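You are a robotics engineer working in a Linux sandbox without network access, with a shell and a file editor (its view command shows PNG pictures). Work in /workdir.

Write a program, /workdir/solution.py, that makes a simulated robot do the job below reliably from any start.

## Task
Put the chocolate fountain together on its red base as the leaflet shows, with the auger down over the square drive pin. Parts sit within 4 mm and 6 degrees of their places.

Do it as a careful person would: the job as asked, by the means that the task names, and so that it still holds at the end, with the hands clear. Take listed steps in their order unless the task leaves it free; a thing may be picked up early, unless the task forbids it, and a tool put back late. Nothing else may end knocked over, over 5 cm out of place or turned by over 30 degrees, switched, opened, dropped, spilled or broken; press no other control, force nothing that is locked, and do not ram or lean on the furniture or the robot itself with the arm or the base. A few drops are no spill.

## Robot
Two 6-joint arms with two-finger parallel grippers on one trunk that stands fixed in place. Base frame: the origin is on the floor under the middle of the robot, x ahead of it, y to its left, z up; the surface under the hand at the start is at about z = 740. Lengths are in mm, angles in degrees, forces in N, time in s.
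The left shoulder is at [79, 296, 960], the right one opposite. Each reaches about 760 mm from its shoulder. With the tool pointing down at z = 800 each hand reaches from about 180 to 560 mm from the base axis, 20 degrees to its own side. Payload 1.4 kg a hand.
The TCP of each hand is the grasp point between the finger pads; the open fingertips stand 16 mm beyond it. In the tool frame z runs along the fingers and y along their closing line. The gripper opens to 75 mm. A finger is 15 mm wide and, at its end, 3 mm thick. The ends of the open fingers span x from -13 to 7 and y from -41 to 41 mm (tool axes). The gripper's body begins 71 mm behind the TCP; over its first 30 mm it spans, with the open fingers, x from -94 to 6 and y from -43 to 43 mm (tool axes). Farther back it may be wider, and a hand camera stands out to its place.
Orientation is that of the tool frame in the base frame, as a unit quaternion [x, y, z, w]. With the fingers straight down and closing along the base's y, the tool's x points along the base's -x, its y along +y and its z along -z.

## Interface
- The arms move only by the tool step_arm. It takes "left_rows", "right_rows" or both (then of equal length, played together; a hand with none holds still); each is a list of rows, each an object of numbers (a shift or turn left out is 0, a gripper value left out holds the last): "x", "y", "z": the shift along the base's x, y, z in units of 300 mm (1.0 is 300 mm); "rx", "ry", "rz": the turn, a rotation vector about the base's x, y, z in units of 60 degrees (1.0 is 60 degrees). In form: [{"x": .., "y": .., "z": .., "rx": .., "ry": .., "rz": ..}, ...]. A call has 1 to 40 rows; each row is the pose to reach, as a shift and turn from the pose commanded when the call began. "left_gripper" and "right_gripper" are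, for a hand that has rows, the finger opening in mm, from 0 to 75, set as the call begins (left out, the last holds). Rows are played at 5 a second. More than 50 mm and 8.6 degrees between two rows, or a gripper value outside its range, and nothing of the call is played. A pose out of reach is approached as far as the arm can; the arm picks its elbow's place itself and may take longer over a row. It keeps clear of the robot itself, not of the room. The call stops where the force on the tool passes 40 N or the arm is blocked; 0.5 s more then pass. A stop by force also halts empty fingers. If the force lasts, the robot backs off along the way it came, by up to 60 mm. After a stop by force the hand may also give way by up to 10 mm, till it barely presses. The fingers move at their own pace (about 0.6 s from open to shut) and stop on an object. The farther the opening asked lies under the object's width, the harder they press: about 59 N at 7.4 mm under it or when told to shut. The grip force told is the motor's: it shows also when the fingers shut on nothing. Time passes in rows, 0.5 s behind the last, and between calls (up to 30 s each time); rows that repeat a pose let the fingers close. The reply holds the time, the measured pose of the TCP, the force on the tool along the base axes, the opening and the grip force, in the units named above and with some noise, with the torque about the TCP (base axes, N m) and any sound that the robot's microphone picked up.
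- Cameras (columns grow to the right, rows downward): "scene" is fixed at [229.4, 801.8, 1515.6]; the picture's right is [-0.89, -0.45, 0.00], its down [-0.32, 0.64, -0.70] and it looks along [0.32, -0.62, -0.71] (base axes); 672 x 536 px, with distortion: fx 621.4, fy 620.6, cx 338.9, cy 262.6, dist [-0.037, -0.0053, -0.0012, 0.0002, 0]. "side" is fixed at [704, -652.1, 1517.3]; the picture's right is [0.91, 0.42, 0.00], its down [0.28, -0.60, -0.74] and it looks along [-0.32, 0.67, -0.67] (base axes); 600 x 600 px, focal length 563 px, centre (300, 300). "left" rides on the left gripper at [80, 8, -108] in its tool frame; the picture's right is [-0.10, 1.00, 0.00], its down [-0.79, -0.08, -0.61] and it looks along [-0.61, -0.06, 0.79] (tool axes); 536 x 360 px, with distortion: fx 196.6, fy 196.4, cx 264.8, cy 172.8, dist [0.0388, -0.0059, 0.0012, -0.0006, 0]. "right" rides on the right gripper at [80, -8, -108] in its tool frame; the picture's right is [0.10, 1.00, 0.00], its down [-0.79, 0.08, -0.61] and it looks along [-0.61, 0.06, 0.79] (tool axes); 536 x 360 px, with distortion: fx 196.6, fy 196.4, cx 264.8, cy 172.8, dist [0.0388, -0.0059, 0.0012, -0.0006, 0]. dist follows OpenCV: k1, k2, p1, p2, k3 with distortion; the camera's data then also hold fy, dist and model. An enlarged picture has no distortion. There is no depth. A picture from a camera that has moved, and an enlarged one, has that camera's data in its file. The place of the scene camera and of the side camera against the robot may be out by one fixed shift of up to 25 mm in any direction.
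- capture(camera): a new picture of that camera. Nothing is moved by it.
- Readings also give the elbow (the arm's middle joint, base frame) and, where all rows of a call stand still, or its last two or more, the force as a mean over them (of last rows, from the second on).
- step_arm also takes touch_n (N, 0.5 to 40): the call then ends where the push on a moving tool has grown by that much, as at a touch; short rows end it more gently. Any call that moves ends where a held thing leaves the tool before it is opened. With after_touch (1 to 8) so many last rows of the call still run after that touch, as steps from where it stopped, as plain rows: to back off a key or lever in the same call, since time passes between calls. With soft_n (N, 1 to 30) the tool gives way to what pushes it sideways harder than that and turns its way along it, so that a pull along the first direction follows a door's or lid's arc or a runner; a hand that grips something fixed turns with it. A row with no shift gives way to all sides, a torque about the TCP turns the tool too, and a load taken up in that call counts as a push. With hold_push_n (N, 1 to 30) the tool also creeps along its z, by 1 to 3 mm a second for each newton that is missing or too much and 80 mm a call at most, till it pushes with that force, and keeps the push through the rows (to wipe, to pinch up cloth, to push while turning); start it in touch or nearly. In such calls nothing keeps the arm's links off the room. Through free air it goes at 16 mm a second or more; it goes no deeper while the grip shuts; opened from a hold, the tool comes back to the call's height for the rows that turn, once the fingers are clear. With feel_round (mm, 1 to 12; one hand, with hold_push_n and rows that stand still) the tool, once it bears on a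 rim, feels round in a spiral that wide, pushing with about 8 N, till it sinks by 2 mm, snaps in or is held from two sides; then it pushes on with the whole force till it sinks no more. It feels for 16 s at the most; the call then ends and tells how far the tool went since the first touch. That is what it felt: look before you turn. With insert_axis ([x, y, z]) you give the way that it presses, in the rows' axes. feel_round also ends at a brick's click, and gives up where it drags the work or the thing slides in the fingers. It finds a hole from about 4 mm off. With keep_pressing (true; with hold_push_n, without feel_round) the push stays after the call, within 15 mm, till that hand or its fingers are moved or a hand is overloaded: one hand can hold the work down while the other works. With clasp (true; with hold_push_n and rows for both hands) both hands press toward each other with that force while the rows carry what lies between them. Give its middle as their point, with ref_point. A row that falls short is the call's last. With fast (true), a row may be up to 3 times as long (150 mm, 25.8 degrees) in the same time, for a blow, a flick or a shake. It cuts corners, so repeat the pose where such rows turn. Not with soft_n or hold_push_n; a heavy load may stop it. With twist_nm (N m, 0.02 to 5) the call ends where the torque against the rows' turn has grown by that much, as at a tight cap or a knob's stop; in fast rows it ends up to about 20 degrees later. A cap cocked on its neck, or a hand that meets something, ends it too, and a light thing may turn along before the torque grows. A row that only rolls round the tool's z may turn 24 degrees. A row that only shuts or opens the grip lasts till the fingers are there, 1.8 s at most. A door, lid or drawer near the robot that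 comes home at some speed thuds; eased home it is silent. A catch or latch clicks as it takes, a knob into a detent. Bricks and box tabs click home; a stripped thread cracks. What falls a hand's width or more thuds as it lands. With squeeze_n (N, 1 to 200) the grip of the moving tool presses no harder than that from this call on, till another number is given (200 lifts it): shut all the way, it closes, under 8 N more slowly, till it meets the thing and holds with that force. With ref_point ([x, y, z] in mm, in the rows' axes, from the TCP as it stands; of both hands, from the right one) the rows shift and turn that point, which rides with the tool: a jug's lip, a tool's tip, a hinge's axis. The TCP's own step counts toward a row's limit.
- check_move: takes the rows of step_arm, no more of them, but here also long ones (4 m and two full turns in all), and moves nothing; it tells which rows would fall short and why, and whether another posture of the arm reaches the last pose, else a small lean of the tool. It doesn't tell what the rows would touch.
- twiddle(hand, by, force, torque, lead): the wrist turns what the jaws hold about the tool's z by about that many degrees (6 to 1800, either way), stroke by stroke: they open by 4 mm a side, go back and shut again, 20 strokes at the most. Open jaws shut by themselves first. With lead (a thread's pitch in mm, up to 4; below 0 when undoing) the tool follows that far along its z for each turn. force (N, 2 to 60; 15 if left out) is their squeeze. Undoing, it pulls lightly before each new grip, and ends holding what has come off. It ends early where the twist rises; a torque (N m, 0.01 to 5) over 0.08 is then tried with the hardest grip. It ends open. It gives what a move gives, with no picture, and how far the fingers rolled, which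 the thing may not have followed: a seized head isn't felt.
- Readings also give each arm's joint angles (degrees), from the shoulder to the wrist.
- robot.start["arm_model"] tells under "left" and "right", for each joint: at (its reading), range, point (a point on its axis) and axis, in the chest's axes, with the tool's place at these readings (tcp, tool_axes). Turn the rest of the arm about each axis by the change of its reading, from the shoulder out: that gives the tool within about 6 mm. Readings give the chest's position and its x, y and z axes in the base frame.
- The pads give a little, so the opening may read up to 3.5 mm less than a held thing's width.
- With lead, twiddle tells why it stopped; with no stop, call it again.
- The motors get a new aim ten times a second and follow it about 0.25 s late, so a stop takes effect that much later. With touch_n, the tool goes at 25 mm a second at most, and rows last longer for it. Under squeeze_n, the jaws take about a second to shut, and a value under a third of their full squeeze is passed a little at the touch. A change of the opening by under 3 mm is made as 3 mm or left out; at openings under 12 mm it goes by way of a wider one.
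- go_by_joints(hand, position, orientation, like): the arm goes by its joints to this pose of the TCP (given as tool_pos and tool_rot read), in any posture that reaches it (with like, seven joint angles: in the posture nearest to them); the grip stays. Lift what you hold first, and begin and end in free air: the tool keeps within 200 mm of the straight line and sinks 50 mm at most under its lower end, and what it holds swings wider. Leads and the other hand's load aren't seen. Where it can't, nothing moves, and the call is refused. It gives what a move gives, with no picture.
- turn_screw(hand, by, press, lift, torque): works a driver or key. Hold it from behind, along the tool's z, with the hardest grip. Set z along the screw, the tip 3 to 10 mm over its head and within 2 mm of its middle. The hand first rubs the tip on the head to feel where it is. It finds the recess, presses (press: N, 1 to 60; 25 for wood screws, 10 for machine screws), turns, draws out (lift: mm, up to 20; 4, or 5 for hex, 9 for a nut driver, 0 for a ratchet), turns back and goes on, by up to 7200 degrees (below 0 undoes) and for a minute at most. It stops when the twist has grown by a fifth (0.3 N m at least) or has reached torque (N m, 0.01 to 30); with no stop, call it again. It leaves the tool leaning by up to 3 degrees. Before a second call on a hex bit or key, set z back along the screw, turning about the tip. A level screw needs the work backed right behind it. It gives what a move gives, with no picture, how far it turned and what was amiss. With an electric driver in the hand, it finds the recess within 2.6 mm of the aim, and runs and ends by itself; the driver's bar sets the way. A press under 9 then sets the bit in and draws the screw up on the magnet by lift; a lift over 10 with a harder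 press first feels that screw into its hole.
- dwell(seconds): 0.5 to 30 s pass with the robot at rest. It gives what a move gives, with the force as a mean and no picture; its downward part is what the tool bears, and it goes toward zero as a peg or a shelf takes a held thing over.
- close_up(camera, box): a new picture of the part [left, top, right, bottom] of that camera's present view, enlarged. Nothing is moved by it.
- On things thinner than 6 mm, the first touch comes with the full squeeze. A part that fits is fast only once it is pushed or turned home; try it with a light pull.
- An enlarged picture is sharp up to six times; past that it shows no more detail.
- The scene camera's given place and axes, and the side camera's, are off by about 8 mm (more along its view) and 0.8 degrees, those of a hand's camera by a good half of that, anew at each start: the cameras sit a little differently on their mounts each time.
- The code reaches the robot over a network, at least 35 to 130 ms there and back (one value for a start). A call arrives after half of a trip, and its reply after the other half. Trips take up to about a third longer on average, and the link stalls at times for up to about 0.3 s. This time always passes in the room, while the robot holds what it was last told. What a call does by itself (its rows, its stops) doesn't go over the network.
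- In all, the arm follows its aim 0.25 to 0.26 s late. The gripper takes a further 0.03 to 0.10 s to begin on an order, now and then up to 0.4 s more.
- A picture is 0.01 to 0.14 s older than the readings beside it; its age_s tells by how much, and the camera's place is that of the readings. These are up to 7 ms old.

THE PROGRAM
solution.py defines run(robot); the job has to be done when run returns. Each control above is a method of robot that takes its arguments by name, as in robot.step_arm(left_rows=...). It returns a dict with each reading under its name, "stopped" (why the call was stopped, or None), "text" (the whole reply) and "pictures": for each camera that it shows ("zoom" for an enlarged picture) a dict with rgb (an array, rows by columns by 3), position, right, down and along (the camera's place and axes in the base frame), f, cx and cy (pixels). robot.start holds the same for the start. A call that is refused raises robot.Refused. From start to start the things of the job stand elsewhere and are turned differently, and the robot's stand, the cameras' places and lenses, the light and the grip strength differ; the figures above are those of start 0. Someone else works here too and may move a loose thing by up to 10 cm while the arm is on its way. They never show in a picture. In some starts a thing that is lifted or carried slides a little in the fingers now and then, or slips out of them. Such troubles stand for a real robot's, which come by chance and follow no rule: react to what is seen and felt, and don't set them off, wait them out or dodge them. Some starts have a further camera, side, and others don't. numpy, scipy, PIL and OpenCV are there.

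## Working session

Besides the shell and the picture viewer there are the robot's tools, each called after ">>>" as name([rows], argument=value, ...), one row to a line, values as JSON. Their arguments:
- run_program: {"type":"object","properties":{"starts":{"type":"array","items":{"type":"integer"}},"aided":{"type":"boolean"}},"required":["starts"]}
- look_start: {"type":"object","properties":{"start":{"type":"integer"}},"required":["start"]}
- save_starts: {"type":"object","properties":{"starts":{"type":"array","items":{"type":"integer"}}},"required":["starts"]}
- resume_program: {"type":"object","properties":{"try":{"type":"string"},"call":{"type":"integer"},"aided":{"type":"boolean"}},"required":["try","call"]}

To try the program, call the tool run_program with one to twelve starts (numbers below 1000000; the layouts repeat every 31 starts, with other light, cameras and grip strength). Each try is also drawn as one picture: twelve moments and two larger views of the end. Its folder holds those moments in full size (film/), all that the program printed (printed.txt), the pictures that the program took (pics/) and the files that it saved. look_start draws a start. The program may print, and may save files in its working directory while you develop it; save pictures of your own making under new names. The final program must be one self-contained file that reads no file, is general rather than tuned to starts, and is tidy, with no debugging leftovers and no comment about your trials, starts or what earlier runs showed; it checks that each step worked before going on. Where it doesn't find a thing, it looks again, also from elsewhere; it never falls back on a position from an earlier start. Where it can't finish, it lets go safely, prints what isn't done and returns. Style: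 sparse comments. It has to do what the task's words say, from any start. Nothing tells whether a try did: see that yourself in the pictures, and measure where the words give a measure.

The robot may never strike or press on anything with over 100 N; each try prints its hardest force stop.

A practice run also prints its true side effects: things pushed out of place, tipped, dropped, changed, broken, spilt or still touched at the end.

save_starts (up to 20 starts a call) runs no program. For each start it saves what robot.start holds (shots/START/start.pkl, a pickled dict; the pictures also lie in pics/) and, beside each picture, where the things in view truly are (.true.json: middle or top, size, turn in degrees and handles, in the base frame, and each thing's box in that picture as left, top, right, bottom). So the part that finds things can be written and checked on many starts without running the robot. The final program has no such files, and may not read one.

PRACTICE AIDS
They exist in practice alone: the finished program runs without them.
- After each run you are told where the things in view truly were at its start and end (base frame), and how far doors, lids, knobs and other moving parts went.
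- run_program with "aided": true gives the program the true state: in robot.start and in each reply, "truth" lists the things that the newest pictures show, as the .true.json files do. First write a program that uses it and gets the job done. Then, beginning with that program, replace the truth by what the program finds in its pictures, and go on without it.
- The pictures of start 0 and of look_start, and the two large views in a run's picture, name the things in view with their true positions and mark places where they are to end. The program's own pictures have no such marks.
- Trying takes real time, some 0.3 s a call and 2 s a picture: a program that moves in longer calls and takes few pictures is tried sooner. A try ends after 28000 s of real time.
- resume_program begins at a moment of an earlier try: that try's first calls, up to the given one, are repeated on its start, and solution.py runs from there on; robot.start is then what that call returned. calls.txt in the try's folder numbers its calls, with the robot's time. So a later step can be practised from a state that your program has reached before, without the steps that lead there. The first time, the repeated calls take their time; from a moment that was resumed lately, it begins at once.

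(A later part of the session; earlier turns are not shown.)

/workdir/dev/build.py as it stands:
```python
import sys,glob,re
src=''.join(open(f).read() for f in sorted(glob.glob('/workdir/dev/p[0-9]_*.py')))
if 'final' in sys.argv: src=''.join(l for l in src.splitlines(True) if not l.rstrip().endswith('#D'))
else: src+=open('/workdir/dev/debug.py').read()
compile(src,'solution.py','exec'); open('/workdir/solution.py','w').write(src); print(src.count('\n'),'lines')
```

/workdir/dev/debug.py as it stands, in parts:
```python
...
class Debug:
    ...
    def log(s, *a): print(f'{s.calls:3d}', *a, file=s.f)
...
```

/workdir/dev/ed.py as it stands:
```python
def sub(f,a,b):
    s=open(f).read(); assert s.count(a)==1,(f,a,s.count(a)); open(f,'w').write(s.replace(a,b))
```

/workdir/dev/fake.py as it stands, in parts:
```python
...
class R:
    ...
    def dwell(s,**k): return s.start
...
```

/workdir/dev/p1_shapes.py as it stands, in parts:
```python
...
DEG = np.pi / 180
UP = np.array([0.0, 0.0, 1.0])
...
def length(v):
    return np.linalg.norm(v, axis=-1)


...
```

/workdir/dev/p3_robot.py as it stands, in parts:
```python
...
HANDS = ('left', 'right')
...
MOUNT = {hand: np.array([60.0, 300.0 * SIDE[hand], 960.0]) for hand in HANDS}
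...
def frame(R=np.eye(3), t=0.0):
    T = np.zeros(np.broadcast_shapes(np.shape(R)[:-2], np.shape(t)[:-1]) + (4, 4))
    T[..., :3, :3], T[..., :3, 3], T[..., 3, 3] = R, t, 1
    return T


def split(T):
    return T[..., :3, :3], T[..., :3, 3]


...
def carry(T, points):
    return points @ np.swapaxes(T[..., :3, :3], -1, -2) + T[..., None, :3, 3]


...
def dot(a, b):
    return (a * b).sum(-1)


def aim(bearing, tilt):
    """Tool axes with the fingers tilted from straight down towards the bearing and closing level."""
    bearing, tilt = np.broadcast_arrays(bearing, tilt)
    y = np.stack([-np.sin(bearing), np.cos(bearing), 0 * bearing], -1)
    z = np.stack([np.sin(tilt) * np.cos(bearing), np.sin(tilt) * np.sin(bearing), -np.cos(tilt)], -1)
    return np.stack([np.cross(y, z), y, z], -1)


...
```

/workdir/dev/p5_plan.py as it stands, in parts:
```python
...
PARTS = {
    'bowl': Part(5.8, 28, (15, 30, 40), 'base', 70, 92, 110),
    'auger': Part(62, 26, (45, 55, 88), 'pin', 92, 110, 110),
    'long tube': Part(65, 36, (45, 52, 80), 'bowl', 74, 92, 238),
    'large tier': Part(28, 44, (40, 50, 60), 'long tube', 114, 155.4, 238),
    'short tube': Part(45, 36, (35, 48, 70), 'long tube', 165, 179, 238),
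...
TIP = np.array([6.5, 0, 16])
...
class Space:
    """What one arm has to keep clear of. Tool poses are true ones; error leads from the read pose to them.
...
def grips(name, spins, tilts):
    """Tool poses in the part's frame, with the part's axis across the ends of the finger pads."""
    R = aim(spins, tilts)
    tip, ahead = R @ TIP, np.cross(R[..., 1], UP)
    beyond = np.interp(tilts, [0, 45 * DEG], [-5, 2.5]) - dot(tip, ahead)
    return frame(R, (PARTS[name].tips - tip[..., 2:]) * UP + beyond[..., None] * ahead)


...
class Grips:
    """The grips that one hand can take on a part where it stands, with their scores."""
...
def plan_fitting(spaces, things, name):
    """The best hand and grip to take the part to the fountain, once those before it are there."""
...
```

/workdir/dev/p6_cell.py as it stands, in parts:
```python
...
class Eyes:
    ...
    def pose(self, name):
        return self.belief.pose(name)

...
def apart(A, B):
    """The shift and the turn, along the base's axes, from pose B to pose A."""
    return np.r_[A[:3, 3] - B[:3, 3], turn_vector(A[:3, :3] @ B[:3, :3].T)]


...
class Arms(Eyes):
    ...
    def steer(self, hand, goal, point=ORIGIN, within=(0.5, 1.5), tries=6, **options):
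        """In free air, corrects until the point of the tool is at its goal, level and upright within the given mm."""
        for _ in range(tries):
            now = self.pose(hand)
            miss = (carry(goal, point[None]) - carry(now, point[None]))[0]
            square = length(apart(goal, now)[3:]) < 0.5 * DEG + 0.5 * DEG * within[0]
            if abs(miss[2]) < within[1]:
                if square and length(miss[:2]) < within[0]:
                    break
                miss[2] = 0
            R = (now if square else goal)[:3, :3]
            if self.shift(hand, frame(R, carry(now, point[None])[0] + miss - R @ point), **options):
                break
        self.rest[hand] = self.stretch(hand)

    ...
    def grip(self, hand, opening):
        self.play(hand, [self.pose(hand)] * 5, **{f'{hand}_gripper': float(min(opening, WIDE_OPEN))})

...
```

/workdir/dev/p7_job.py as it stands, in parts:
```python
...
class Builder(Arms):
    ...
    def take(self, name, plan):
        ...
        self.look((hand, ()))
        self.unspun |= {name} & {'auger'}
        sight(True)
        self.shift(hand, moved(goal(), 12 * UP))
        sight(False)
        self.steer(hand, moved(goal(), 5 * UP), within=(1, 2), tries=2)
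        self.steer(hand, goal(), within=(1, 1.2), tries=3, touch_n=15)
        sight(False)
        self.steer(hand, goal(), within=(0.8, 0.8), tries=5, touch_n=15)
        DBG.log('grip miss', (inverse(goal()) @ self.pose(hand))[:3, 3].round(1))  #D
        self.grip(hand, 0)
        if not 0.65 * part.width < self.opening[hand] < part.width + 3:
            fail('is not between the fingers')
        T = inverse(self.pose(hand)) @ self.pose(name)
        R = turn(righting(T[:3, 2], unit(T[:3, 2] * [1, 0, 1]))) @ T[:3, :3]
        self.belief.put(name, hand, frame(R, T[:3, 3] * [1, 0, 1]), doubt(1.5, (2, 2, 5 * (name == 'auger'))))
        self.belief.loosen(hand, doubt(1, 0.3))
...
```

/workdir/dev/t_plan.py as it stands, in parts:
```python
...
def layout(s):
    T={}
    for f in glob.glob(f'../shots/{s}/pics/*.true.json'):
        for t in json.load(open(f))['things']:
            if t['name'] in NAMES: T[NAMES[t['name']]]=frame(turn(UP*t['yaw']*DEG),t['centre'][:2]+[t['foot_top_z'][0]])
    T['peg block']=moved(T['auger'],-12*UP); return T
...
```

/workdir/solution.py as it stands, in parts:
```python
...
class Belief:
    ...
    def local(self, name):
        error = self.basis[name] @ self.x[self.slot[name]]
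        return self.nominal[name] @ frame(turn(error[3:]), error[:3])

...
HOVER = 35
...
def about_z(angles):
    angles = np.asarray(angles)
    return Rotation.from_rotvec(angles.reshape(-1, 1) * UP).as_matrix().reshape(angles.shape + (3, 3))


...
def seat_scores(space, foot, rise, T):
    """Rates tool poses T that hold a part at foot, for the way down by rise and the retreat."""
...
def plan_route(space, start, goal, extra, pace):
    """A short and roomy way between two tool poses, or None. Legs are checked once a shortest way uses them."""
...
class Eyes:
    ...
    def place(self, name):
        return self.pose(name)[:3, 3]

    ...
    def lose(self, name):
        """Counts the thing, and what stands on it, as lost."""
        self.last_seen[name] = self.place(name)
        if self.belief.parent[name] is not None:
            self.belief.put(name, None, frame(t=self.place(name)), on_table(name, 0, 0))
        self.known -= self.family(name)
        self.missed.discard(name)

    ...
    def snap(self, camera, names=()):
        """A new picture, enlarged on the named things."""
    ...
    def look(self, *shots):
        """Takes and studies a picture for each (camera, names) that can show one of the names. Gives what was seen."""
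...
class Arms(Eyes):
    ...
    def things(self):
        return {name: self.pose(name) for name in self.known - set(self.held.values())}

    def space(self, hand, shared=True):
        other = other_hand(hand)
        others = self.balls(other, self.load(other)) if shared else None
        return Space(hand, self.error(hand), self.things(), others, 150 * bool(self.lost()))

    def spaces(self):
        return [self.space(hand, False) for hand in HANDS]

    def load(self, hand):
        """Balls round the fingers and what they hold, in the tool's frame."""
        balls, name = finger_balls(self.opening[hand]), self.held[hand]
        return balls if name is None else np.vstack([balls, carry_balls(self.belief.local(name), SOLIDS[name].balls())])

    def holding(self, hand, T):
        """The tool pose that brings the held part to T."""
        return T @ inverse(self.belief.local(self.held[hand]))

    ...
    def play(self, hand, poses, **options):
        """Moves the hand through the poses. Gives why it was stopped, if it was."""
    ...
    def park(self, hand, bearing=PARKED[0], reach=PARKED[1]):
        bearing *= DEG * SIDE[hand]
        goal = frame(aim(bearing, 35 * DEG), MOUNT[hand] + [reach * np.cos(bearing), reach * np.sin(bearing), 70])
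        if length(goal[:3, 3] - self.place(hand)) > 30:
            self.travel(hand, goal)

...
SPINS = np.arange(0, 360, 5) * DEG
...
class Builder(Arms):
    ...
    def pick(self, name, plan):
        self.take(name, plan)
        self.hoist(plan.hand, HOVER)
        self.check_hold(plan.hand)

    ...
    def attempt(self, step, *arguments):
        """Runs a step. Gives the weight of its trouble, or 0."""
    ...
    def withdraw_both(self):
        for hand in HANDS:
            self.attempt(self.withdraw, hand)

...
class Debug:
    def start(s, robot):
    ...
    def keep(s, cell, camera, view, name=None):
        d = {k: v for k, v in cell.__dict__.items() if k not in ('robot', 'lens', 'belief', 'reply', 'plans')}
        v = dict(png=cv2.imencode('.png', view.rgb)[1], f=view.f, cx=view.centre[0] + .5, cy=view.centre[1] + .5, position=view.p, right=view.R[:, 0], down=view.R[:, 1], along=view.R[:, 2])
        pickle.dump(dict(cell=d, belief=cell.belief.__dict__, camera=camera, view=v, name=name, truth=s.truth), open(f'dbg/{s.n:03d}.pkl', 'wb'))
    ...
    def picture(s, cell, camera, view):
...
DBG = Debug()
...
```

```bash
cd /workdir/dev; mkdir -p old/v3; cp p[0-9]_*.py debug.py old/v3/; rm -rf ../runs/009* ../runs/010*/pics ../runs/011*/pics ../runs/012*/pics
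python3 - <<'E'
from ed import sub
sub('p6_cell.py','''        """In free air, corrects until the point of the tool is at its goal, level and upright within the given mm."""
        for _ in range(tries):
            now = self.pose(hand)
            miss = (carry(goal, point[None]) - carry(now, point[None]))[0]
            square = length(apart(goal, now)[3:]) < 0.5 * DEG + 0.5 * DEG * within[0]
            if abs(miss[2]) < within[1]:
                if square and length(miss[:2]) < within[0]:
                    break
''','''        """In free air, corrects until the point of the tool is at its goal, level and upright within the given mm.

        The joints stick and jump, so after so many tries it settles for less and less.
        """
        for level, upright in np.outer([1] * tries + [2, 2, 2.5, 3, 3, 4, 5], within):
            now = self.pose(hand)
            miss = (carry(goal, point[None]) - carry(now, point[None]))[0]
            square = length(apart(goal, now)[3:]) < 0.5 * DEG + 0.5 * DEG * level
            if abs(miss[2]) < upright:
                if square and length(miss[:2]) < level:
                    break
''')
sub('p7_job.py','''within=(0.8, 0.8), tries=5,''','''within=(0.8, 0.8), tries=3,''')
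sub('p5_plan.py','''    """Tool poses in the part's frame, with the part's axis across the ends of the finger pads."""
    R = aim(spins, tilts)
    tip, ahead = R @ TIP, np.cross(R[..., 1], UP)
    beyond = np.interp(tilts, [0, 45 * DEG], [-5, 2.5]) - dot(tip, ahead)
''','''    """Tool poses in the part's frame, with its axis across the pads' ends; they span two turns of the auger."""
    R = aim(spins, tilts)
    tip, ahead = R @ TIP, np.cross(R[..., 1], UP)
    depths = (-5, 4, 7, 20, 38) if name == 'auger' else (-5, 2.5, 2.5, 2.5, 2.5)
    beyond = np.interp(tilts / DEG, (0, 45, 57, 70, 88), depths) - dot(tip, ahead)
''')
E
python3 t_plan.py 2>&1 | grep -v "^    " | cut -c1-70; grep -h "inhand" -B1 ../runs/01[12]*/log.txt | grep " mv " | awk '{print $NF}' | sort -n | uniq -c | awk '{printf "%s:%s ", $2, $1}'
```

```text
0   -0.0l  -0.5l  -0.3l  -2.3l  -4.3l  -1.3l  -inf- 0.7s
1   -0.0l  -0.4l  -1.6l  -2.2l  -5.2l  -0.2l  -inf- 0.7s
2   -0.0l  -3.5l  -2.9l  -2.2l  -0.9l  -0.0l  -0.0l 1.0s
3   -0.0l  -4.0l  -2.4l  -2.5l  -0.2l  -1.4r  -0.4l 0.7s
4   -0.4l  -4.3l  -2.4l  -2.2r  -0.3l  -0.4r  -0.7l 1.0s
5   -0.0l  -0.7l  -0.5r  -2.2l  -0.1l  -2.7r  -inf- 0.9s
6   -0.0l  -0.7l  -0.3l  -2.2l  -0.0l  -inf-  -0.0l 1.0s
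7   -0.0l  -0.9l  -2.7l  -5.7l  -0.0l  -0.1l  -0.2l 1.0s
8   -0.1l  -0.7l  -1.0l  -3.9l  -2.1l  -0.0l  -2.0l 0.8s
9   -0.4l  -2.0l  -2.1l  -4.4r  -0.3l  -0.2l  -0.4l 0.9s
10  -0.2l  -1.5l  -4.5r  -3.5l  -0.6r  -0.1l  -0.1l 1.0s
11  -0.0l  -2.5l  -0.9l  -2.4l  -0.7l  -0.0l  -0.1l 0.8s
12  -0.0l  -0.7l  -0.3l  -2.8l  -inf-  -0.0l  -0.1l 0.7s
13  -0.0l  -0.5l  -0.7l  -3.1l  -0.1l  -0.0l  -2.6l 0.9s
14  -0.1l  -0.4l  -0.3l  -2.2l  -0.7l  -1.7l  -0.0l 1.0s
15  -0.0l  -0.5l  -0.3l  -2.4l  -0.1l  -0.0l  -inf- 0.8s
16  -0.0l  -0.8l  -1.5l  -2.2l  -0.1l  -6.2l  -2.3l 0.8s
17  -0.0l  -1.5l  -3.4l  -2.2l  -0.0l  -0.0l  -inf- 0.9s
18  -0.0l  -1.5l  -1.1l  -2.5l  -1.2r  -0.0l  -inf- 0.8s
19  -0.0l  -1.8l  -0.3l  -2.4l  -3.8l  -0.0l  -0.0l 0.8s
20  -0.2l  -1.4l  -0.9l  -2.5l  -0.1l  -0.0l  -0.1l 0.8s
21  -0.0l  -0.5l  -inf-  -3.5l  -0.3l  -0.0l  -0.0l 0.8s
22  -0.1l  -0.5l  -2.6l  -2.2l  -1.0l  -0.0l  -0.1l 0.7s
23  -0.0l  -0.7l  -0.8l  -2.3l  -inf-  -0.0l  -0.1l 0.9s
24  -0.0l  -0.9l  -6.0l  -2.2r  -0.8l  -0.5r  -0.1l 0.8s
25  -0.0l  -0.5l  -6.8l  -2.4l  -0.8l  -0.1l  -3.5l 0.8s
26  -0.2l  -3.4l  -1.0l  -2.2l  -0.3l  -0.0l  -0.0l 0.9s
27  -0.0l  -1.7l  -0.5l  -2.5l  -0.1l  -0.0l  -0.0l 1.0s
28  -0.0l  -inf-  -3.0l  -2.8r  -1.3l  -0.0l  -0.3l 0.6s
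29  -0.0l  -0.6l  -0.7l  -2.2l  -0.3l  -0.0l  -0.5l 0.9s
30  -0.0l  -0.4l  -0.3l  -2.2l  -1.8r  -0.0l  -inf- 0.9s
19.8:1 22.8:1 23.0:1 23.2:1 23.4:1 23.7:2 24.0:1 24.1:2 24.2:3 24.5:1 24.7:1 24.8:3 24.9:2 25.0:1 25.1:1 26.9:5 27.0:1 27.1:1 27.2:1 27.3:1 27.4:3 27.5:2 27.6:4 27.7:2 27.8:4 34.2:5 34.3:5 34.4:4 34.5:1 34.6:5 34.7:2 34.8:14 34.9:1 35.0:9 35.1:8 35.2:4 35.3:2 41.9:1 42.0:2 42.2:3 42.3:3 42.4:1 42.5:3 42.6:6 42.7:2 42.9:5 43.0:3 43.1:2 43.2:13 43.3:3 43.4:2 43.6:1 53.6:5 53.8:2 53.9:2 54.0:1 54.2:1 54.3:1 54.4:3 54.5:3 54.6:2 54.8:1 54.9:8 55.0:5 
```

```bash
cd /workdir/dev; cat > z1.py <<'E'
from t_plan import *
import t_plan
old=t_plan.grips
def mk(dep):
    def grips(name, spins, tilts):
        R = aim(spins, tilts)
        tip, ahead = R @ TIP, np.cross(R[..., 1], UP)
        beyond = np.interp(tilts / DEG, (0, 45, 57, 70, 88), dep) - dot(tip, ahead)
        return frame(R, (PARTS[name].tips - tip[..., 2:]) * UP + beyond[..., None] * ahead)
    return grips
for s in range(31):
    T=layout(s); d=[round(length((T['auger'][:3,3]-MOUNT[h])[:2])) for h in HANDS]
    if min(d)<640: continue
    print(s,T['auger'][:2,3],d)
    for dep in ((-5,2.5,2.5,2.5,2.5),(-5,3,3,12,28),(-5,4,7,20,38)):
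        t_plan.grips=mk(dep)
        sp=[Space(h,np.eye(4),T) for h in HANDS]
        p=plan_fitting(sp,T,'auger')
        G=Grips(sp[int(d[1]<d[0])],'auger',45)
        print('   ',dep,round(p.score,1),p.grip is not None and round(np.arccos(-p.grip[2,2])/DEG), G.scores.max((0,2)).round(1))
E
python3 z1.py
```

```text
0 [699. 378.] [644, 932]
    (-5, 2.5, 2.5, 2.5, 2.5) -0.1 57 [-3.3 -1.5 -0.5 -0.1 -0.1 -0.3 -0.4 -2.  -inf -inf -inf]
    (-5, 3, 3, 12, 28) -0.2 61 [-3.4 -1.5 -0.5 -0.1 -0.2 -0.3 -0.4 -2.  -inf -inf -inf]
    (-5, 4, 7, 20, 38) -0.5 61 [-3.7 -2.  -1.  -0.5 -0.5 -0.6 -0.8 -2.  -inf -inf -inf]
1 [715. 342.] [656, 917]
    (-5, 2.5, 2.5, 2.5, 2.5) -0.1 57 [-5.7 -1.6 -0.5 -0.1 -0.2 -0.9 -1.7 -1.9 -inf -inf -inf]
    (-5, 3, 3, 12, 28) -0.1 61 [-5.8 -1.6 -0.5 -0.1 -0.1 -0.6 -1.1 -1.9 -inf -inf -inf]
    (-5, 4, 7, 20, 38) -0.4 61 [-6.5 -2.2 -1.  -0.5 -0.4 -0.6 -0.8 -1.9 -inf -inf -inf]
3 [777. 267.] [718, 914]
    (-5, 2.5, 2.5, 2.5, 2.5) -1.5 69 [-inf -inf -inf -inf -2.4 -0.4 -0.3 -1.9 -inf -inf -inf]
    (-5, 3, 3, 12, 28) -1.9 69 [-inf -inf -inf -inf -3.7 -1.  -0.4 -1.9 -inf -inf -inf]
    (-5, 4, 7, 20, 38) -4.0 69 [-inf -inf -inf -inf -inf -2.9 -1.4 -2.1 -inf -inf -inf]
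6 [711. 259.] [652, 858]
    (-5, 2.5, 2.5, 2.5, 2.5) -0.3 57 [-4.5 -1.5 -0.5 -0.1 -0.1 -0.2 -0.4 -2.  -inf -inf -inf]
    (-5, 3, 3, 12, 28) -0.4 57 [-4.6 -1.5 -0.5 -0.1 -0.1 -0.2 -0.4 -1.9 -inf -inf -inf]
    (-5, 4, 7, 20, 38) -0.7 61 [-5.1 -2.  -1.  -0.5 -0.4 -0.6 -0.7 -1.9 -inf -inf -inf]
11 [720. 225.] [664, 843]
    (-5, 2.5, 2.5, 2.5, 2.5) -2.1 57 [-inf -2.2 -0.6 -0.2 -0.2 -0.4 -0.7 -2.  -inf -inf -inf]
    (-5, 3, 3, 12, 28) -2.2 57 [-inf -2.2 -0.6 -0.2 -0.2 -0.4 -0.7 -2.  -inf -inf -inf]
    (-5, 4, 7, 20, 38) -2.5 57 [-inf -3.  -1.1 -0.6 -0.5 -0.7 -0.8 -2.  -inf -inf -inf]
12 [728. 241.] [671, 860]
    (-5, 2.5, 2.5, 2.5, 2.5) -0.3 57 [-inf -3.3 -0.5 -0.1 -0.1 -0.2 -0.4 -2.  -inf -inf -inf]
    (-5, 3, 3, 12, 28) -0.4 61 [-inf -3.4 -0.5 -0.1 -0.1 -0.2 -0.4 -1.9 -inf -inf -inf]
    (-5, 4, 7, 20, 38) -0.7 61 [-inf -4.4 -1.1 -0.5 -0.4 -0.6 -0.7 -1.9 -inf -inf -inf]
13 [719. 332.] [660, 913]
    (-5, 2.5, 2.5, 2.5, 2.5) -0.2 57 [-inf -1.7 -0.5 -0.1 -0.1 -0.2 -0.3 -1.9 -inf -inf -inf]
    (-5, 3, 3, 12, 28) -0.2 61 [-inf -1.8 -0.5 -0.1 -0.1 -0.2 -0.3 -1.9 -inf -inf -inf]
    (-5, 4, 7, 20, 38) -0.5 61 [-inf -2.4 -1.  -0.5 -0.4 -0.6 -0.7 -1.9 -inf -inf -inf]
15 [732. 265.] [673, 878]
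    (-5, 2.5, 2.5, 2.5, 2.5) -0.2 57 [-inf -4.  -0.6 -0.1 -0.1 -0.2 -0.5 -1.9 -inf -inf -inf]
    (-5, 3, 3, 12, 28) -0.2 61 [-inf -4.2 -0.6 -0.1 -0.1 -0.3 -0.5 -2.1 -inf -inf -inf]
    (-5, 4, 7, 20, 38) -0.5 61 [-inf -5.4 -1.2 -0.5 -0.4 -0.6 -0.8 -2.1 -inf -inf -inf]
21 [747. 313.] [687, 921]
    (-5, 2.5, 2.5, 2.5, 2.5) -0.1 61 [-inf -inf -2.4 -0.1 -0.1 -0.2 -0.3 -1.9 -inf -inf -inf]
    (-5, 3, 3, 12, 28) -0.2 61 [-inf -inf -2.5 -0.2 -0.1 -0.2 -0.3 -1.9 -inf -inf -inf]
    (-5, 4, 7, 20, 38) -0.5 61 [-inf -inf -3.9 -0.7 -0.4 -0.6 -0.7 -1.9 -inf -inf -inf]
26 [765. 304.] [705, 928]
    (-5, 2.5, 2.5, 2.5, 2.5) -2.0 65 [-inf -inf -inf -3.2 -0.8 -0.5 -0.7 -2.  -inf -inf -inf]
    (-5, 3, 3, 12, 28) -2.3 69 [-inf -inf -inf -3.3 -1.2 -0.5 -0.6 -2.  -inf -inf -inf]
    (-5, 4, 7, 20, 38) -3.4 65 [-inf -inf -inf -inf -1.8 -1.  -0.8 -2.  -inf -inf -inf]
28 [801. 244.] [743, 919]
    (-5, 2.5, 2.5, 2.5, 2.5) -3.5 73 [-inf -inf -inf -inf -inf -inf -3.8 -2.9 -inf -inf -inf]
    (-5, 3, 3, 12, 28) -inf False [-inf -inf -inf -inf -inf -inf -inf -inf -inf -inf -inf]
    (-5, 4, 7, 20, 38) -inf False [-inf -inf -inf -inf -inf -inf -inf -inf -inf -inf -inf]
```

```bash
cd /workdir/dev; cat > z2.py <<'E'
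import glob,re,numpy as np
out=[]
for f in sorted(glob.glob('/workdir/runs/01*/log.txt')):
    L=open(f).read().split('\n')
    for i,l in enumerate(L):
        if 'grip miss' in l:
            mv=next(x for x in L[i:] if ' mv ' in x); op=float(mv.split('op ')[1].split()[0])
            if op<26:
                ih=[x for x in L[i:i+30] if 'inhand' in x][:2]
                out.append((op,f.split('/')[3],[re.sub(r' +',' ',x[10:]) for x in ih]))
poly=np.array([(-39,-24),(-17.6,2.7),(-7.6,12.5),(-3,15.2),(6.5,16),(6.5,-62),(-62,-50)])
import cv2
for op,r,ih in sorted(out):
    n=[float(x) for x in re.findall(r'-?\d+\.?\d*',ih[0])]; o=np.array([n[0],n[2]]); th=np.radians(n[3]); up=np.array([-np.sin(th),-np.cos(th)])
    z=np.arange(0,146,.25); ins=[cv2.pointPolygonTest(poly.astype(np.float32),tuple(map(float,o+k*up)),False)>=0 for k in z]; z0,z1=z[ins][[0,-1]]
    a=np.radians(90-n[5])  # direction of tool y in the part, if spin = atan2(T10,T11)
    zs=26+28*(a/2/np.pi)+14*np.arange(-3,10)
    print(op,r.ljust(12),f'tilt {n[3]:.0f} chord {z0:.0f}-{z1:.0f}',(zs[(zs>z0-8)&(zs<min(z1,z0+45)+8)]).round(),ih[1:] )
E
python3 z2.py
```

```text
19.8 012_start3   tilt 70 chord 67-92 [69. 83. 97.] []
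22.6 010_start11  tilt 57 chord 62-100 [56. 70. 84. 98.] [' [57.1 -0.9 46.1] tilt [56.6 0.5] spin -113.6']
22.8 011_start8   tilt 56 chord 64-104 [ 69.  83.  97. 111.] [' [58.3 -2.3 46.7] tilt [56.3 1.6] spin -112.1']
23.0 012_start9   tilt 56 chord 64-104 [ 70.  84.  98. 112.] [' [57.9 -2.1 47.6] tilt [56.4 1.5] spin -112.6']
23.2 012_start11  tilt 57 chord 67-108 [ 70.  84.  98. 112.] [' [61.5 -1.2 47. ] tilt [56.7 0.9] spin -114.2']
23.4 011_start27  tilt 57 chord 64-102 [69. 83. 97.] [' [59.4 -1.1 46.6] tilt [56.8 0.8] spin -108.6']
23.5 010_start8   tilt 57 chord 64-104 [ 69.  83.  97. 111.] [' [60.1 -1.2 46. ] tilt [57.2 0.9] spin -108.2']
23.7 011_start15  tilt 57 chord 64-100 [67. 81. 95.] [' [59.3 -0.7 50.5] tilt [56.9 0.6] spin -74.1']
23.7 012_start2   tilt 53 chord 64-114 [ 62.  76.  90. 104.] [' [57.6 0.2 51. ] tilt [53.5 -0.1] spin -16.7']
24.0 011_start10  tilt 57 chord 65-105 [57. 71. 85. 99.] [' [58.6 -1.8 46.8] tilt [57.1 1.2] spin -129.9']
24.1 010_start27  tilt 57 chord 64-105 [ 69.  83.  97. 111.] [' [59.9 -1. 47.1] tilt [56.8 0.8] spin -103.2']
24.1 012_start1   tilt 56 chord 63-103 [ 67.  81.  95. 109.] [' [58.7 -0.9 49. ] tilt [56.4 0.7] spin -76.3']
24.1 012_start16  tilt 57 chord 65-106 [ 67.  81.  95. 109.] [' [60.8 -0.5 49. ] tilt [57.1 0.4] spin -74.2']
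24.2 011_start12  tilt 57 chord 59-94 [53. 67. 81. 95.] [' [53.8 -2.2 46.1] tilt [56.3 1.4] spin -82.3']
24.2 011_start21  tilt 61 chord 65-99 [67. 81. 95.] [' [63. -0.2 45.6] tilt [60.6 0.3] spin -75.3']
24.2 012_start18  tilt 57 chord 63-103 [ 69.  83.  97. 111.] [' [59.3 -1.4 46.9] tilt [57.2 1.1] spin -101.9']
24.5 012_start7   tilt 57 chord 64-104 [ 69.  83.  97. 111.] [' [60.2 -0.9 47.6] tilt [57.2 0.6] spin -99.9']
24.6 010_start19  tilt 51 chord 60-113 [ 54.  68.  82.  96. 110.] [' [51.9 -1.2 51.2] tilt [50.7 0.6] spin -91.0']
24.7 010_start4   tilt 44 chord 64-146 [ 68.  82.  96. 110.] [' [50.4 -1. 59.3] tilt [44.2 0.6] spin -91.8']
24.7 012_start14  tilt 57 chord 62-99 [65. 79. 93.] [' [57.1 -0.9 47.3] tilt [57. 0.8] spin -54.5']
24.8 011_start13  tilt 57 chord 66-106 [ 67.  81.  95. 109.] [' [61.5 -1. 48.1] tilt [57.6 0.8] spin -83.6']
24.8 011_start6   tilt 57 chord 65-106 [ 68.  82.  96. 110.] [' [59.4 -1.3 46.9] tilt [56.6 1.1] spin -84.4']
24.8 012_start17  tilt 57 chord 66-107 [ 67.  81.  95. 109.] [' [61.5 -0.7 47.3] tilt [57. 0.6] spin -84.0']
24.9 011_start19  tilt 49 chord 64-140 [ 68.  82.  96. 110.] [' [54.8 -1.4 52.8] tilt [49.2 0.9] spin -90.0']
24.9 012_start5   tilt 57 chord 63-102 [ 67.  81.  95. 109.] [' [59.4 -1.1 48. ] tilt [56.9 0.8] spin -83.6']
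25.0 012_start4   tilt 45 chord 64-146 [ 68.  82.  96. 110.] [' [51.7 -1. 59.3] tilt [44.7 0.8] spin -86.1']
25.1 011_start0   tilt 57 chord 65-107 [ 65.  79.  93. 107.] [' [60. -0.5 46.8] tilt [57.2 0.5] spin -45.6']
```

```bash
cd /workdir/dev; python3 - <<'E'
import pickle
s=pickle.load(open('../shots/0/start.pkl','rb'))
for j in s['arm_model']['left'] if isinstance(s['arm_model']['left'],list) else s['arm_model']['left'].items(): print(j)
E
cat > x_drop.py <<'E'

def experiment(self):
    rng = np.random.default_rng(int(self.read['left'][0, 3] * 10))
    for _ in range(8):
        if not self.built and self.attempt(self.advance): self.withdraw_both()
    def one(name):
        self.look(*[(c, ()) for c in self.fixed])
        plan = plan_fitting(self.spaces(), self.things(), name)
        if np.isinf(plan.score): return
        self.pick(name, plan); hand = plan.hand
        top = self.place('base') + UP * PARTS[name].seat; rise = PARTS[name].over - PARTS[name].seat + HOVER
        scores = seat_scores(self.space(hand, False), top, rise, self.holding(hand, frame(about_z(SPINS), top)))
        route = plan_route(self.space(hand), self.pose(hand), self.holding(hand, frame(about_z(SPINS[scores.argmax()]), top + rise * UP)), self.load(hand), 22)
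        row = rng.integers(1, min(7, len(route) - 1)) if rng.random() < 0.6 else rng.integers(1, len(route) - 1)
        self.held[hand] = None; at = route[row] @ self.belief.local(name); self.lose(name); self.wanted.remove(name)
        self.play(hand, route[:row])
        self.play(hand, route[row:row + 2], **{hand + '_gripper': self.opening[hand] + 8})
        self.grip(hand, 75); self.park(hand)
        out = []
        for wait in (0.5, 6):
            self.robot.dwell(seconds=wait); DBG.truth.pop(name, None)
            for c in self.fixed: v = self.snap(c); DBG.keep(self, c, v); DBG.picture(self, c, v)
            t = DBG.truth.get(name); out.append(t and (t['centre'], t['tilt'], t['yaw']))
        DBG.log('DROP', name, 'row', row, len(route), 'at', (at[:3, 3] - [0, 0, 740]).round(), 'base', self.place('base')[:2].round(), out, 'pic', DBG.n - 1)
    for name in ('small tier', 'large tier', 'crown', 'auger', 'short tube', 'long tube'):
        if self.attempt(one, name): self.withdraw_both()
    return []
Builder.build = experiment
E
python3 build.py; cat x_drop.py >> ../solution.py; python3 -c "import ast;ast.parse(open('../solution.py').read())"
```

```text
('at', [12.92, 8.97, 0.0, 93.74, 77.16, 90.34, 13.11])
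('range', [[-148.0, 173.0], [-88.0, 118.0], [0.0, 0.0], [2.0, 175.0], [-88.0, 88.0], [2.0, 178.0], [-118.0, 118.0]])
('point', [[60.0, 300.0, -40.9], [79.5, 295.5, 0.0], [79.5, 295.5, 0.0], [119.6, 286.3, 260.8], [365.4, 229.9, 265.4], [404.1, 221.1, 191.5], [365.7, 230.1, 156.1]])
('axis', [[0.0, 0.0, -1.0], [0.2236, 0.9747, 0.0], [0.0, 0.0, 0.0], [0.2236, 0.9747, 0.0], [0.2236, 0.9747, 0.0], [0.9747, -0.2236, 0.0023], [-0.0035, -0.0053, 1.0]])
('slides', [False, False, False, False, False, False, False])
('tcp', [322.2, 230.6, 24.9])
('tool_axes', [[-1.0, -0.0032, -0.0036], [-0.0033, 1.0, 0.0053], [0.0035, 0.0053, -1.0]])
2014 lines
```

>>> run_program(starts=[20,22,23,24,26,29,30,2,9,11], aided=true)

```text
start 20: the program ran to its end; ended at 482 s after 392 calls; force stops 0; side effects: none; picture: runs/013_start20/film.png
truly, at the start (base frame, mm): fountain base middle [397.0, 266.0, 795.0], turned -169.0 degrees; fountain bowl middle [348.0, 511.0, 760.0], turned -109.0 degrees; fountain auger middle [556.0, 405.0, 825.0], turned -111.0 degrees; long tower tube middle [630.0, 509.0, 792.0], turned 127.0 degrees; large fountain tier middle [456.0, 56.0, 760.0], turned -16.0 degrees; short tower tube middle [665.0, 392.0, 778.0], turned -108.0 degrees; small fountain tier middle [310.0, -121.0, 758.0], turned 87.0 degrees; fountain crown middle [516.0, -167.0, 755.0], turned 45.0 degrees
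truly, at the end (base frame, mm): fountain base middle [397.0, 266.0, 795.0], turned -169.0 degrees; fountain bowl middle [397.0, 267.0, 830.0], turned -173.0 degrees; fountain auger middle [507.0, 347.0, 813.0], turned -110.0 degrees; long tower tube middle [663.0, 428.0, 761.0], turned 100.0 degrees; large fountain tier middle [446.0, 27.0, 760.0], turned -14.0 degrees; short tower tube middle [504.0, 84.0, 761.0], turned 65.0 degrees; small fountain tier middle [332.0, -122.0, 758.0], turned 91.0 degrees; fountain crown middle [423.0, 239.0, 829.0], turned 82.0 degrees; red plug middle [404.0, -735.0, 747.0], turned -90.0 degrees; red lead middle [297.0, -800.0, 743.0]; peg block middle [552.0, 403.0, 755.0], turned -112.0 degrees
Setback: the bowl slipped out of the left hand
The fountain is put together.

start 22: the program ran to its end; ended at 421 s after 333 calls; force stops 0; side effects: ft small was dropped, not set down; ft large was dropped, not set down; picture: runs/013_start22/film.png
truly, at the start (base frame, mm): fountain base middle [432.0, 265.0, 795.0], turned 119.0 degrees; fountain bowl middle [556.0, 642.0, 760.0], turned 80.0 degrees; fountain auger middle [631.0, 412.0, 825.0], turned -80.0 degrees; long tower tube middle [629.0, 312.0, 792.0], turned 53.0 degrees; large fountain tier middle [489.0, 27.0, 760.0], turned -75.0 degrees; short tower tube middle [646.0, 196.0, 778.0], turned 98.0 degrees; small fountain tier middle [476.0, -194.0, 758.0], turned -6.0 degrees; fountain crown middle [317.0, 8.0, 755.0], turned 15.0 degrees
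truly, at the end (base frame, mm): fountain base middle [432.0, 265.0, 795.0], turned 119.0 degrees; fountain bowl middle [433.0, 265.0, 830.0], turned 41.0 degrees; fountain auger middle [658.0, 484.0, 752.0], turned 91.0 degrees; long tower tube middle [574.0, 242.0, 761.0], turned 8.0 degrees; large fountain tier middle [492.0, 33.0, 764.0], turned 76.0 degrees; short tower tube middle [645.0, 279.0, 761.0], turned -77.0 degrees; small fountain tier middle [492.0, 91.0, 768.0], turned -98.0 degrees; fountain crown middle [450.0, 153.0, 755.0], turned -100.0 degrees; red plug middle [454.0, -735.0, 747.0], turned -90.0 degrees; red lead middle [347.0, -800.0, 743.0]
The fountain is put together.

start 23: the program ran to its end; ended at 490 s after 425 calls; force stops 0; side effects: ft short was dropped, not set down; ft small was dropped, not set down; picture: runs/013_start23/film.png
truly, at the start (base frame, mm): fountain base middle [399.0, 286.0, 795.0], turned 179.0 degrees; fountain bowl middle [402.0, 569.0, 760.0], turned -98.0 degrees; fountain auger middle [668.0, 379.0, 825.0], turned -99.0 degrees; long tower tube middle [560.0, 521.0, 792.0], turned 145.0 degrees; large fountain tier middle [485.0, 66.0, 760.0], turned 74.0 degrees; short tower tube middle [534.0, 218.0, 778.0], turned 121.0 degrees; small fountain tier middle [342.0, -135.0, 758.0], turned 130.0 degrees; fountain crown middle [338.0, -3.0, 755.0], turned 121.0 degrees
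truly, at the end (base frame, mm): fountain base middle [479.0, 314.0, 795.0], turned 176.0 degrees; fountain bowl middle [479.0, 315.0, 830.0], turned -138.0 degrees; fountain auger middle [653.0, 287.0, 752.0], turned 113.0 degrees; long tower tube middle [561.0, 522.0, 792.0], turned 158.0 degrees; large fountain tier middle [485.0, 66.0, 760.0], turned 74.0 degrees; short tower tube middle [370.0, 68.0, 762.0], turned -173.0 degrees; small fountain tier middle [473.0, 94.0, 778.0], turned 162.0 degrees; fountain crown middle [305.0, 257.0, 755.0], turned 161.0 degrees; peg block middle [667.0, 377.0, 755.0], turned -99.0 degrees; red lead middle [347.0, -750.0, 743.0]; red plug middle [454.0, -685.0, 747.0], turned -90.0 degrees
Setback: the left hand does not come up
The base is no longer where it was.
Setback: the large tier is not where it was
Setback: the long tube is not between the fingers
The fountain is put together.

start 24: the program ran to its end; ended at 463 s after 380 calls; force stops 0; side effects: none; picture: runs/013_start24/film.png
truly, at the start (base frame, mm): fountain base middle [389.0, 184.0, 795.0], turned -3.0 degrees; fountain bowl middle [478.0, 566.0, 760.0], turned -150.0 degrees; fountain auger middle [636.0, 347.0, 825.0], turned -72.0 degrees; long tower tube middle [447.0, 321.0, 792.0], turned -88.0 degrees; large fountain tier middle [399.0, -45.0, 760.0], turned -78.0 degrees; short tower tube middle [586.0, 209.0, 778.0], turned -163.0 degrees; small fountain tier middle [504.0, -246.0, 758.0], turned -73.0 degrees; fountain crown middle [709.0, 231.0, 755.0], turned 146.0 degrees
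truly, at the end (base frame, mm): fountain base middle [389.0, 184.0, 795.0], turned -3.0 degrees; fountain bowl middle [389.0, 183.0, 830.0], turned 155.0 degrees; fountain auger middle [489.0, 314.0, 752.0], turned 122.0 degrees; long tower tube middle [494.0, -57.0, 761.0], turned -105.0 degrees; large fountain tier middle [379.0, 10.0, 760.0], turned -82.0 degrees; short tower tube middle [524.0, 252.0, 762.0], turned -148.0 degrees; small fountain tier middle [479.0, -134.0, 758.0], turned -53.0 degrees; fountain crown middle [707.0, 224.0, 755.0], turned 144.0 degrees
The fountain is put together.

start 26: the program ran to its end; ended at 400 s after 339 calls; force stops 0; side effects: ft short on the floor; picture: runs/013_start26/film.png
truly, at the start (base frame, mm): fountain base middle [545.0, 224.0, 795.0], turned -7.0 degrees; fountain bowl middle [603.0, 592.0, 760.0], turned 2.0 degrees; fountain auger middle [765.0, 304.0, 825.0], turned -130.0 degrees; long tower tube middle [525.0, 390.0, 792.0], turned -38.0 degrees; large fountain tier middle [392.0, 3.0, 760.0], turned -89.0 degrees; short tower tube middle [353.0, 151.0, 778.0], turned 71.0 degrees; small fountain tier middle [375.0, -158.0, 758.0], turned -25.0 degrees; fountain crown middle [549.0, -124.0, 755.0], turned -159.0 degrees
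truly, at the end (base frame, mm): fountain base middle [545.0, 224.0, 795.0], turned -7.0 degrees; fountain bowl middle [545.0, 223.0, 830.0], turned -33.0 degrees; fountain auger middle [661.0, 251.0, 813.0], turned -124.0 degrees; long tower tube middle [596.0, 437.0, 761.0], turned -53.0 degrees; large fountain tier middle [427.0, 11.0, 760.0], turned -73.0 degrees; small fountain tier middle [427.0, -114.0, 758.0], turned -20.0 degrees; fountain crown middle [547.0, -140.0, 765.0], turned -178.0 degrees
The fountain is put together.

start 29: the program ran to its end; ended at 419 s after 345 calls; force stops 0; side effects: ft short was dropped, not set down; ft large was dropped, not set down; picture: runs/013_start29/film.png
truly, at the start (base frame, mm): fountain base middle [513.0, 212.0, 795.0], turned 137.0 degrees; fountain bowl middle [498.0, 505.0, 760.0], turned 136.0 degrees; fountain auger middle [691.0, 382.0, 825.0], turned -91.0 degrees; long tower tube middle [763.0, 266.0, 792.0], turned -149.0 degrees; large fountain tier middle [429.0, 6.0, 760.0], turned -87.0 degrees; short tower tube middle [581.0, -155.0, 778.0], turned 116.0 degrees; small fountain tier middle [396.0, -151.0, 758.0], turned -95.0 degrees; fountain crown middle [392.0, -270.0, 755.0], turned -32.0 degrees
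truly, at the end (base frame, mm): fountain base middle [513.0, 212.0, 795.0], turned 137.0 degrees; fountain bowl middle [513.0, 212.0, 830.0], turned 96.0 degrees; fountain auger middle [594.0, 285.0, 752.0], turned 11.0 degrees; long tower tube middle [763.0, 115.0, 795.0], turned 168.0 degrees; large fountain tier middle [476.0, 15.0, 760.0], turned -89.0 degrees; short tower tube middle [548.0, -138.0, 762.0], turned 18.0 degrees; small fountain tier middle [411.0, -138.0, 758.0], turned -95.0 degrees; fountain crown middle [359.0, -82.0, 755.0], turned -88.0 degrees
The fountain is put together.

start 30: the program ran to its end; ended at 478 s after 395 calls; force stops 0; side effects: none; picture: runs/013_start30/film.png
truly, at the start (base frame, mm): fountain base middle [451.0, 171.0, 795.0], turned -8.0 degrees; fountain bowl middle [377.0, 487.0, 760.0], turned -177.0 degrees; fountain auger middle [604.0, 351.0, 825.0], turned -69.0 degrees; long tower tube middle [653.0, 483.0, 792.0], turned 17.0 degrees; large fountain tier middle [401.0, -98.0, 760.0], turned -78.0 degrees; short tower tube middle [588.0, 80.0, 778.0], turned 176.0 degrees; small fountain tier middle [390.0, -253.0, 758.0], turned -175.0 degrees; fountain crown middle [528.0, -262.0, 755.0], turned 146.0 degrees
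truly, at the end (base frame, mm): fountain base middle [452.0, 171.0, 795.0], turned -8.0 degrees; fountain bowl middle [452.0, 170.0, 830.0], turned 128.0 degrees; fountain auger middle [466.0, 150.0, 826.0], turned 131.0 degrees; long tower tube middle [690.0, 488.0, 761.0], turned -32.0 degrees; large fountain tier middle [398.0, -91.0, 760.0], turned -77.0 degrees; short tower tube middle [582.0, 134.0, 762.0], turned 176.0 degrees; small fountain tier middle [434.0, -280.0, 758.0], turned -174.0 degrees; fountain crown middle [638.0, 47.0, 755.0], turned 159.0 degrees
Setback: something has been moved
The small tier is no longer where it was.
The fountain is put together.

start 2: the program ran to its end; ended at 398 s after 319 calls; force stops 0; side effects: ft small was dropped, not set down; ft short was dropped, not set down; picture: runs/013_start2/film.png
truly, at the start (base frame, mm): fountain base middle [471.0, 259.0, 795.0], turned -87.0 degrees; fountain bowl middle [406.0, 588.0, 760.0], turned 178.0 degrees; fountain auger middle [509.0, 418.0, 825.0], turned -55.0 degrees; long tower tube middle [669.0, 291.0, 792.0], turned 139.0 degrees; large fountain tier middle [368.0, 36.0, 760.0], turned -81.0 degrees; short tower tube middle [373.0, 383.0, 778.0], turned 86.0 degrees; small fountain tier middle [341.0, -147.0, 758.0], turned 80.0 degrees; fountain crown middle [459.0, -127.0, 755.0], turned 48.0 degrees; peg block middle [509.0, 418.0, 755.0], turned -55.0 degrees
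truly, at the end (base frame, mm): fountain base middle [471.0, 259.0, 795.0], turned -87.0 degrees; fountain bowl middle [470.0, 259.0, 830.0], turned 128.0 degrees; fountain auger middle [473.0, 282.0, 887.0], turned -120.0 degrees; long tower tube middle [625.0, 374.0, 761.0], turned -158.0 degrees; large fountain tier middle [352.0, 35.0, 760.0], turned -90.0 degrees; short tower tube middle [322.0, 464.0, 762.0], turned 32.0 degrees; small fountain tier middle [417.0, -57.0, 758.0], turned -143.0 degrees; fountain crown middle [460.0, -130.0, 755.0], turned 48.0 degrees; peg block middle [507.0, 417.0, 755.0], turned -55.0 degrees; red plug middle [404.0, -735.0, 747.0], turned -90.0 degrees; red lead middle [297.0, -800.0, 743.0]
Setback: the crown is not where it was
The fountain is put together.

start 9: the program ran to its end; ended at 395 s after 321 calls; force stops 0; side effects: none; picture: runs/013_start9/film.png
truly, at the start (base frame, mm): fountain base middle [345.0, 220.0, 795.0], turned 166.0 degrees; fountain bowl middle [311.0, 509.0, 760.0], turned -179.0 degrees; fountain auger middle [479.0, 464.0, 825.0], turned -95.0 degrees; long tower tube middle [459.0, 561.0, 792.0], turned 152.0 degrees; large fountain tier middle [244.0, 9.0, 760.0], turned -95.0 degrees; short tower tube middle [541.0, -77.0, 778.0], turned -115.0 degrees; small fountain tier middle [395.0, -139.0, 758.0], turned -10.0 degrees; fountain crown middle [525.0, 34.0, 755.0], turned -169.0 degrees; peg block middle [479.0, 464.0, 755.0], turned -95.0 degrees
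truly, at the end (base frame, mm): fountain base middle [345.0, 220.0, 795.0], turned 166.0 degrees; fountain bowl middle [345.0, 221.0, 830.0], turned 91.0 degrees; fountain auger middle [471.0, 442.0, 825.0], turned -96.0 degrees; long tower tube middle [401.0, 523.0, 761.0], turned 95.0 degrees; large fountain tier middle [327.0, 10.0, 760.0], turned -61.0 degrees; short tower tube middle [536.0, 94.0, 762.0], turned -176.0 degrees; small fountain tier middle [415.0, -71.0, 758.0], turned -2.0 degrees; fountain crown middle [489.0, 70.0, 755.0], turned -169.0 degrees; peg block middle [476.0, 460.0, 755.0], turned -96.0 degrees; red plug middle [354.0, -785.0, 747.0], turned -90.0 degrees
Setback: row 1 steps farther than a row can; nothing moved
The fountain is put together.

start 11: the program ran to its end; ended at 396 s after 315 calls; force stops 0; side effects: ft small was dropped, not set down; ft short was dropped, not set down; picture: runs/013_start11/film.png
truly, at the start (base frame, mm): fountain base middle [402.0, 197.0, 795.0], turned -31.0 degrees; fountain bowl middle [396.0, 481.0, 760.0], turned -90.0 degrees; fountain auger middle [720.0, 225.0, 825.0], turned -109.0 degrees; long tower tube middle [568.0, 373.0, 792.0], turned -9.0 degrees; large fountain tier middle [359.0, -5.0, 760.0], turned -85.0 degrees; short tower tube middle [569.0, 287.0, 778.0], turned 62.0 degrees; small fountain tier middle [477.0, -175.0, 758.0], turned -154.0 degrees; fountain crown middle [531.0, -54.0, 755.0], turned 160.0 degrees
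truly, at the end (base frame, mm): fountain base middle [402.0, 197.0, 795.0], turned -31.0 degrees; fountain bowl middle [402.0, 196.0, 830.0], turned -135.0 degrees; fountain auger middle [522.0, 292.0, 752.0], turned 160.0 degrees; long tower tube middle [511.0, 424.0, 761.0], turned 43.0 degrees; large fountain tier middle [384.0, -29.0, 760.0], turned -89.0 degrees; short tower tube middle [623.0, 264.0, 762.0], turned 64.0 degrees; small fountain tier middle [579.0, -99.0, 758.0], turned -150.0 degrees; fountain crown middle [539.0, 2.0, 755.0], turned -148.0 degrees
Setback: the crown is not where it was
The fountain is put together.
```

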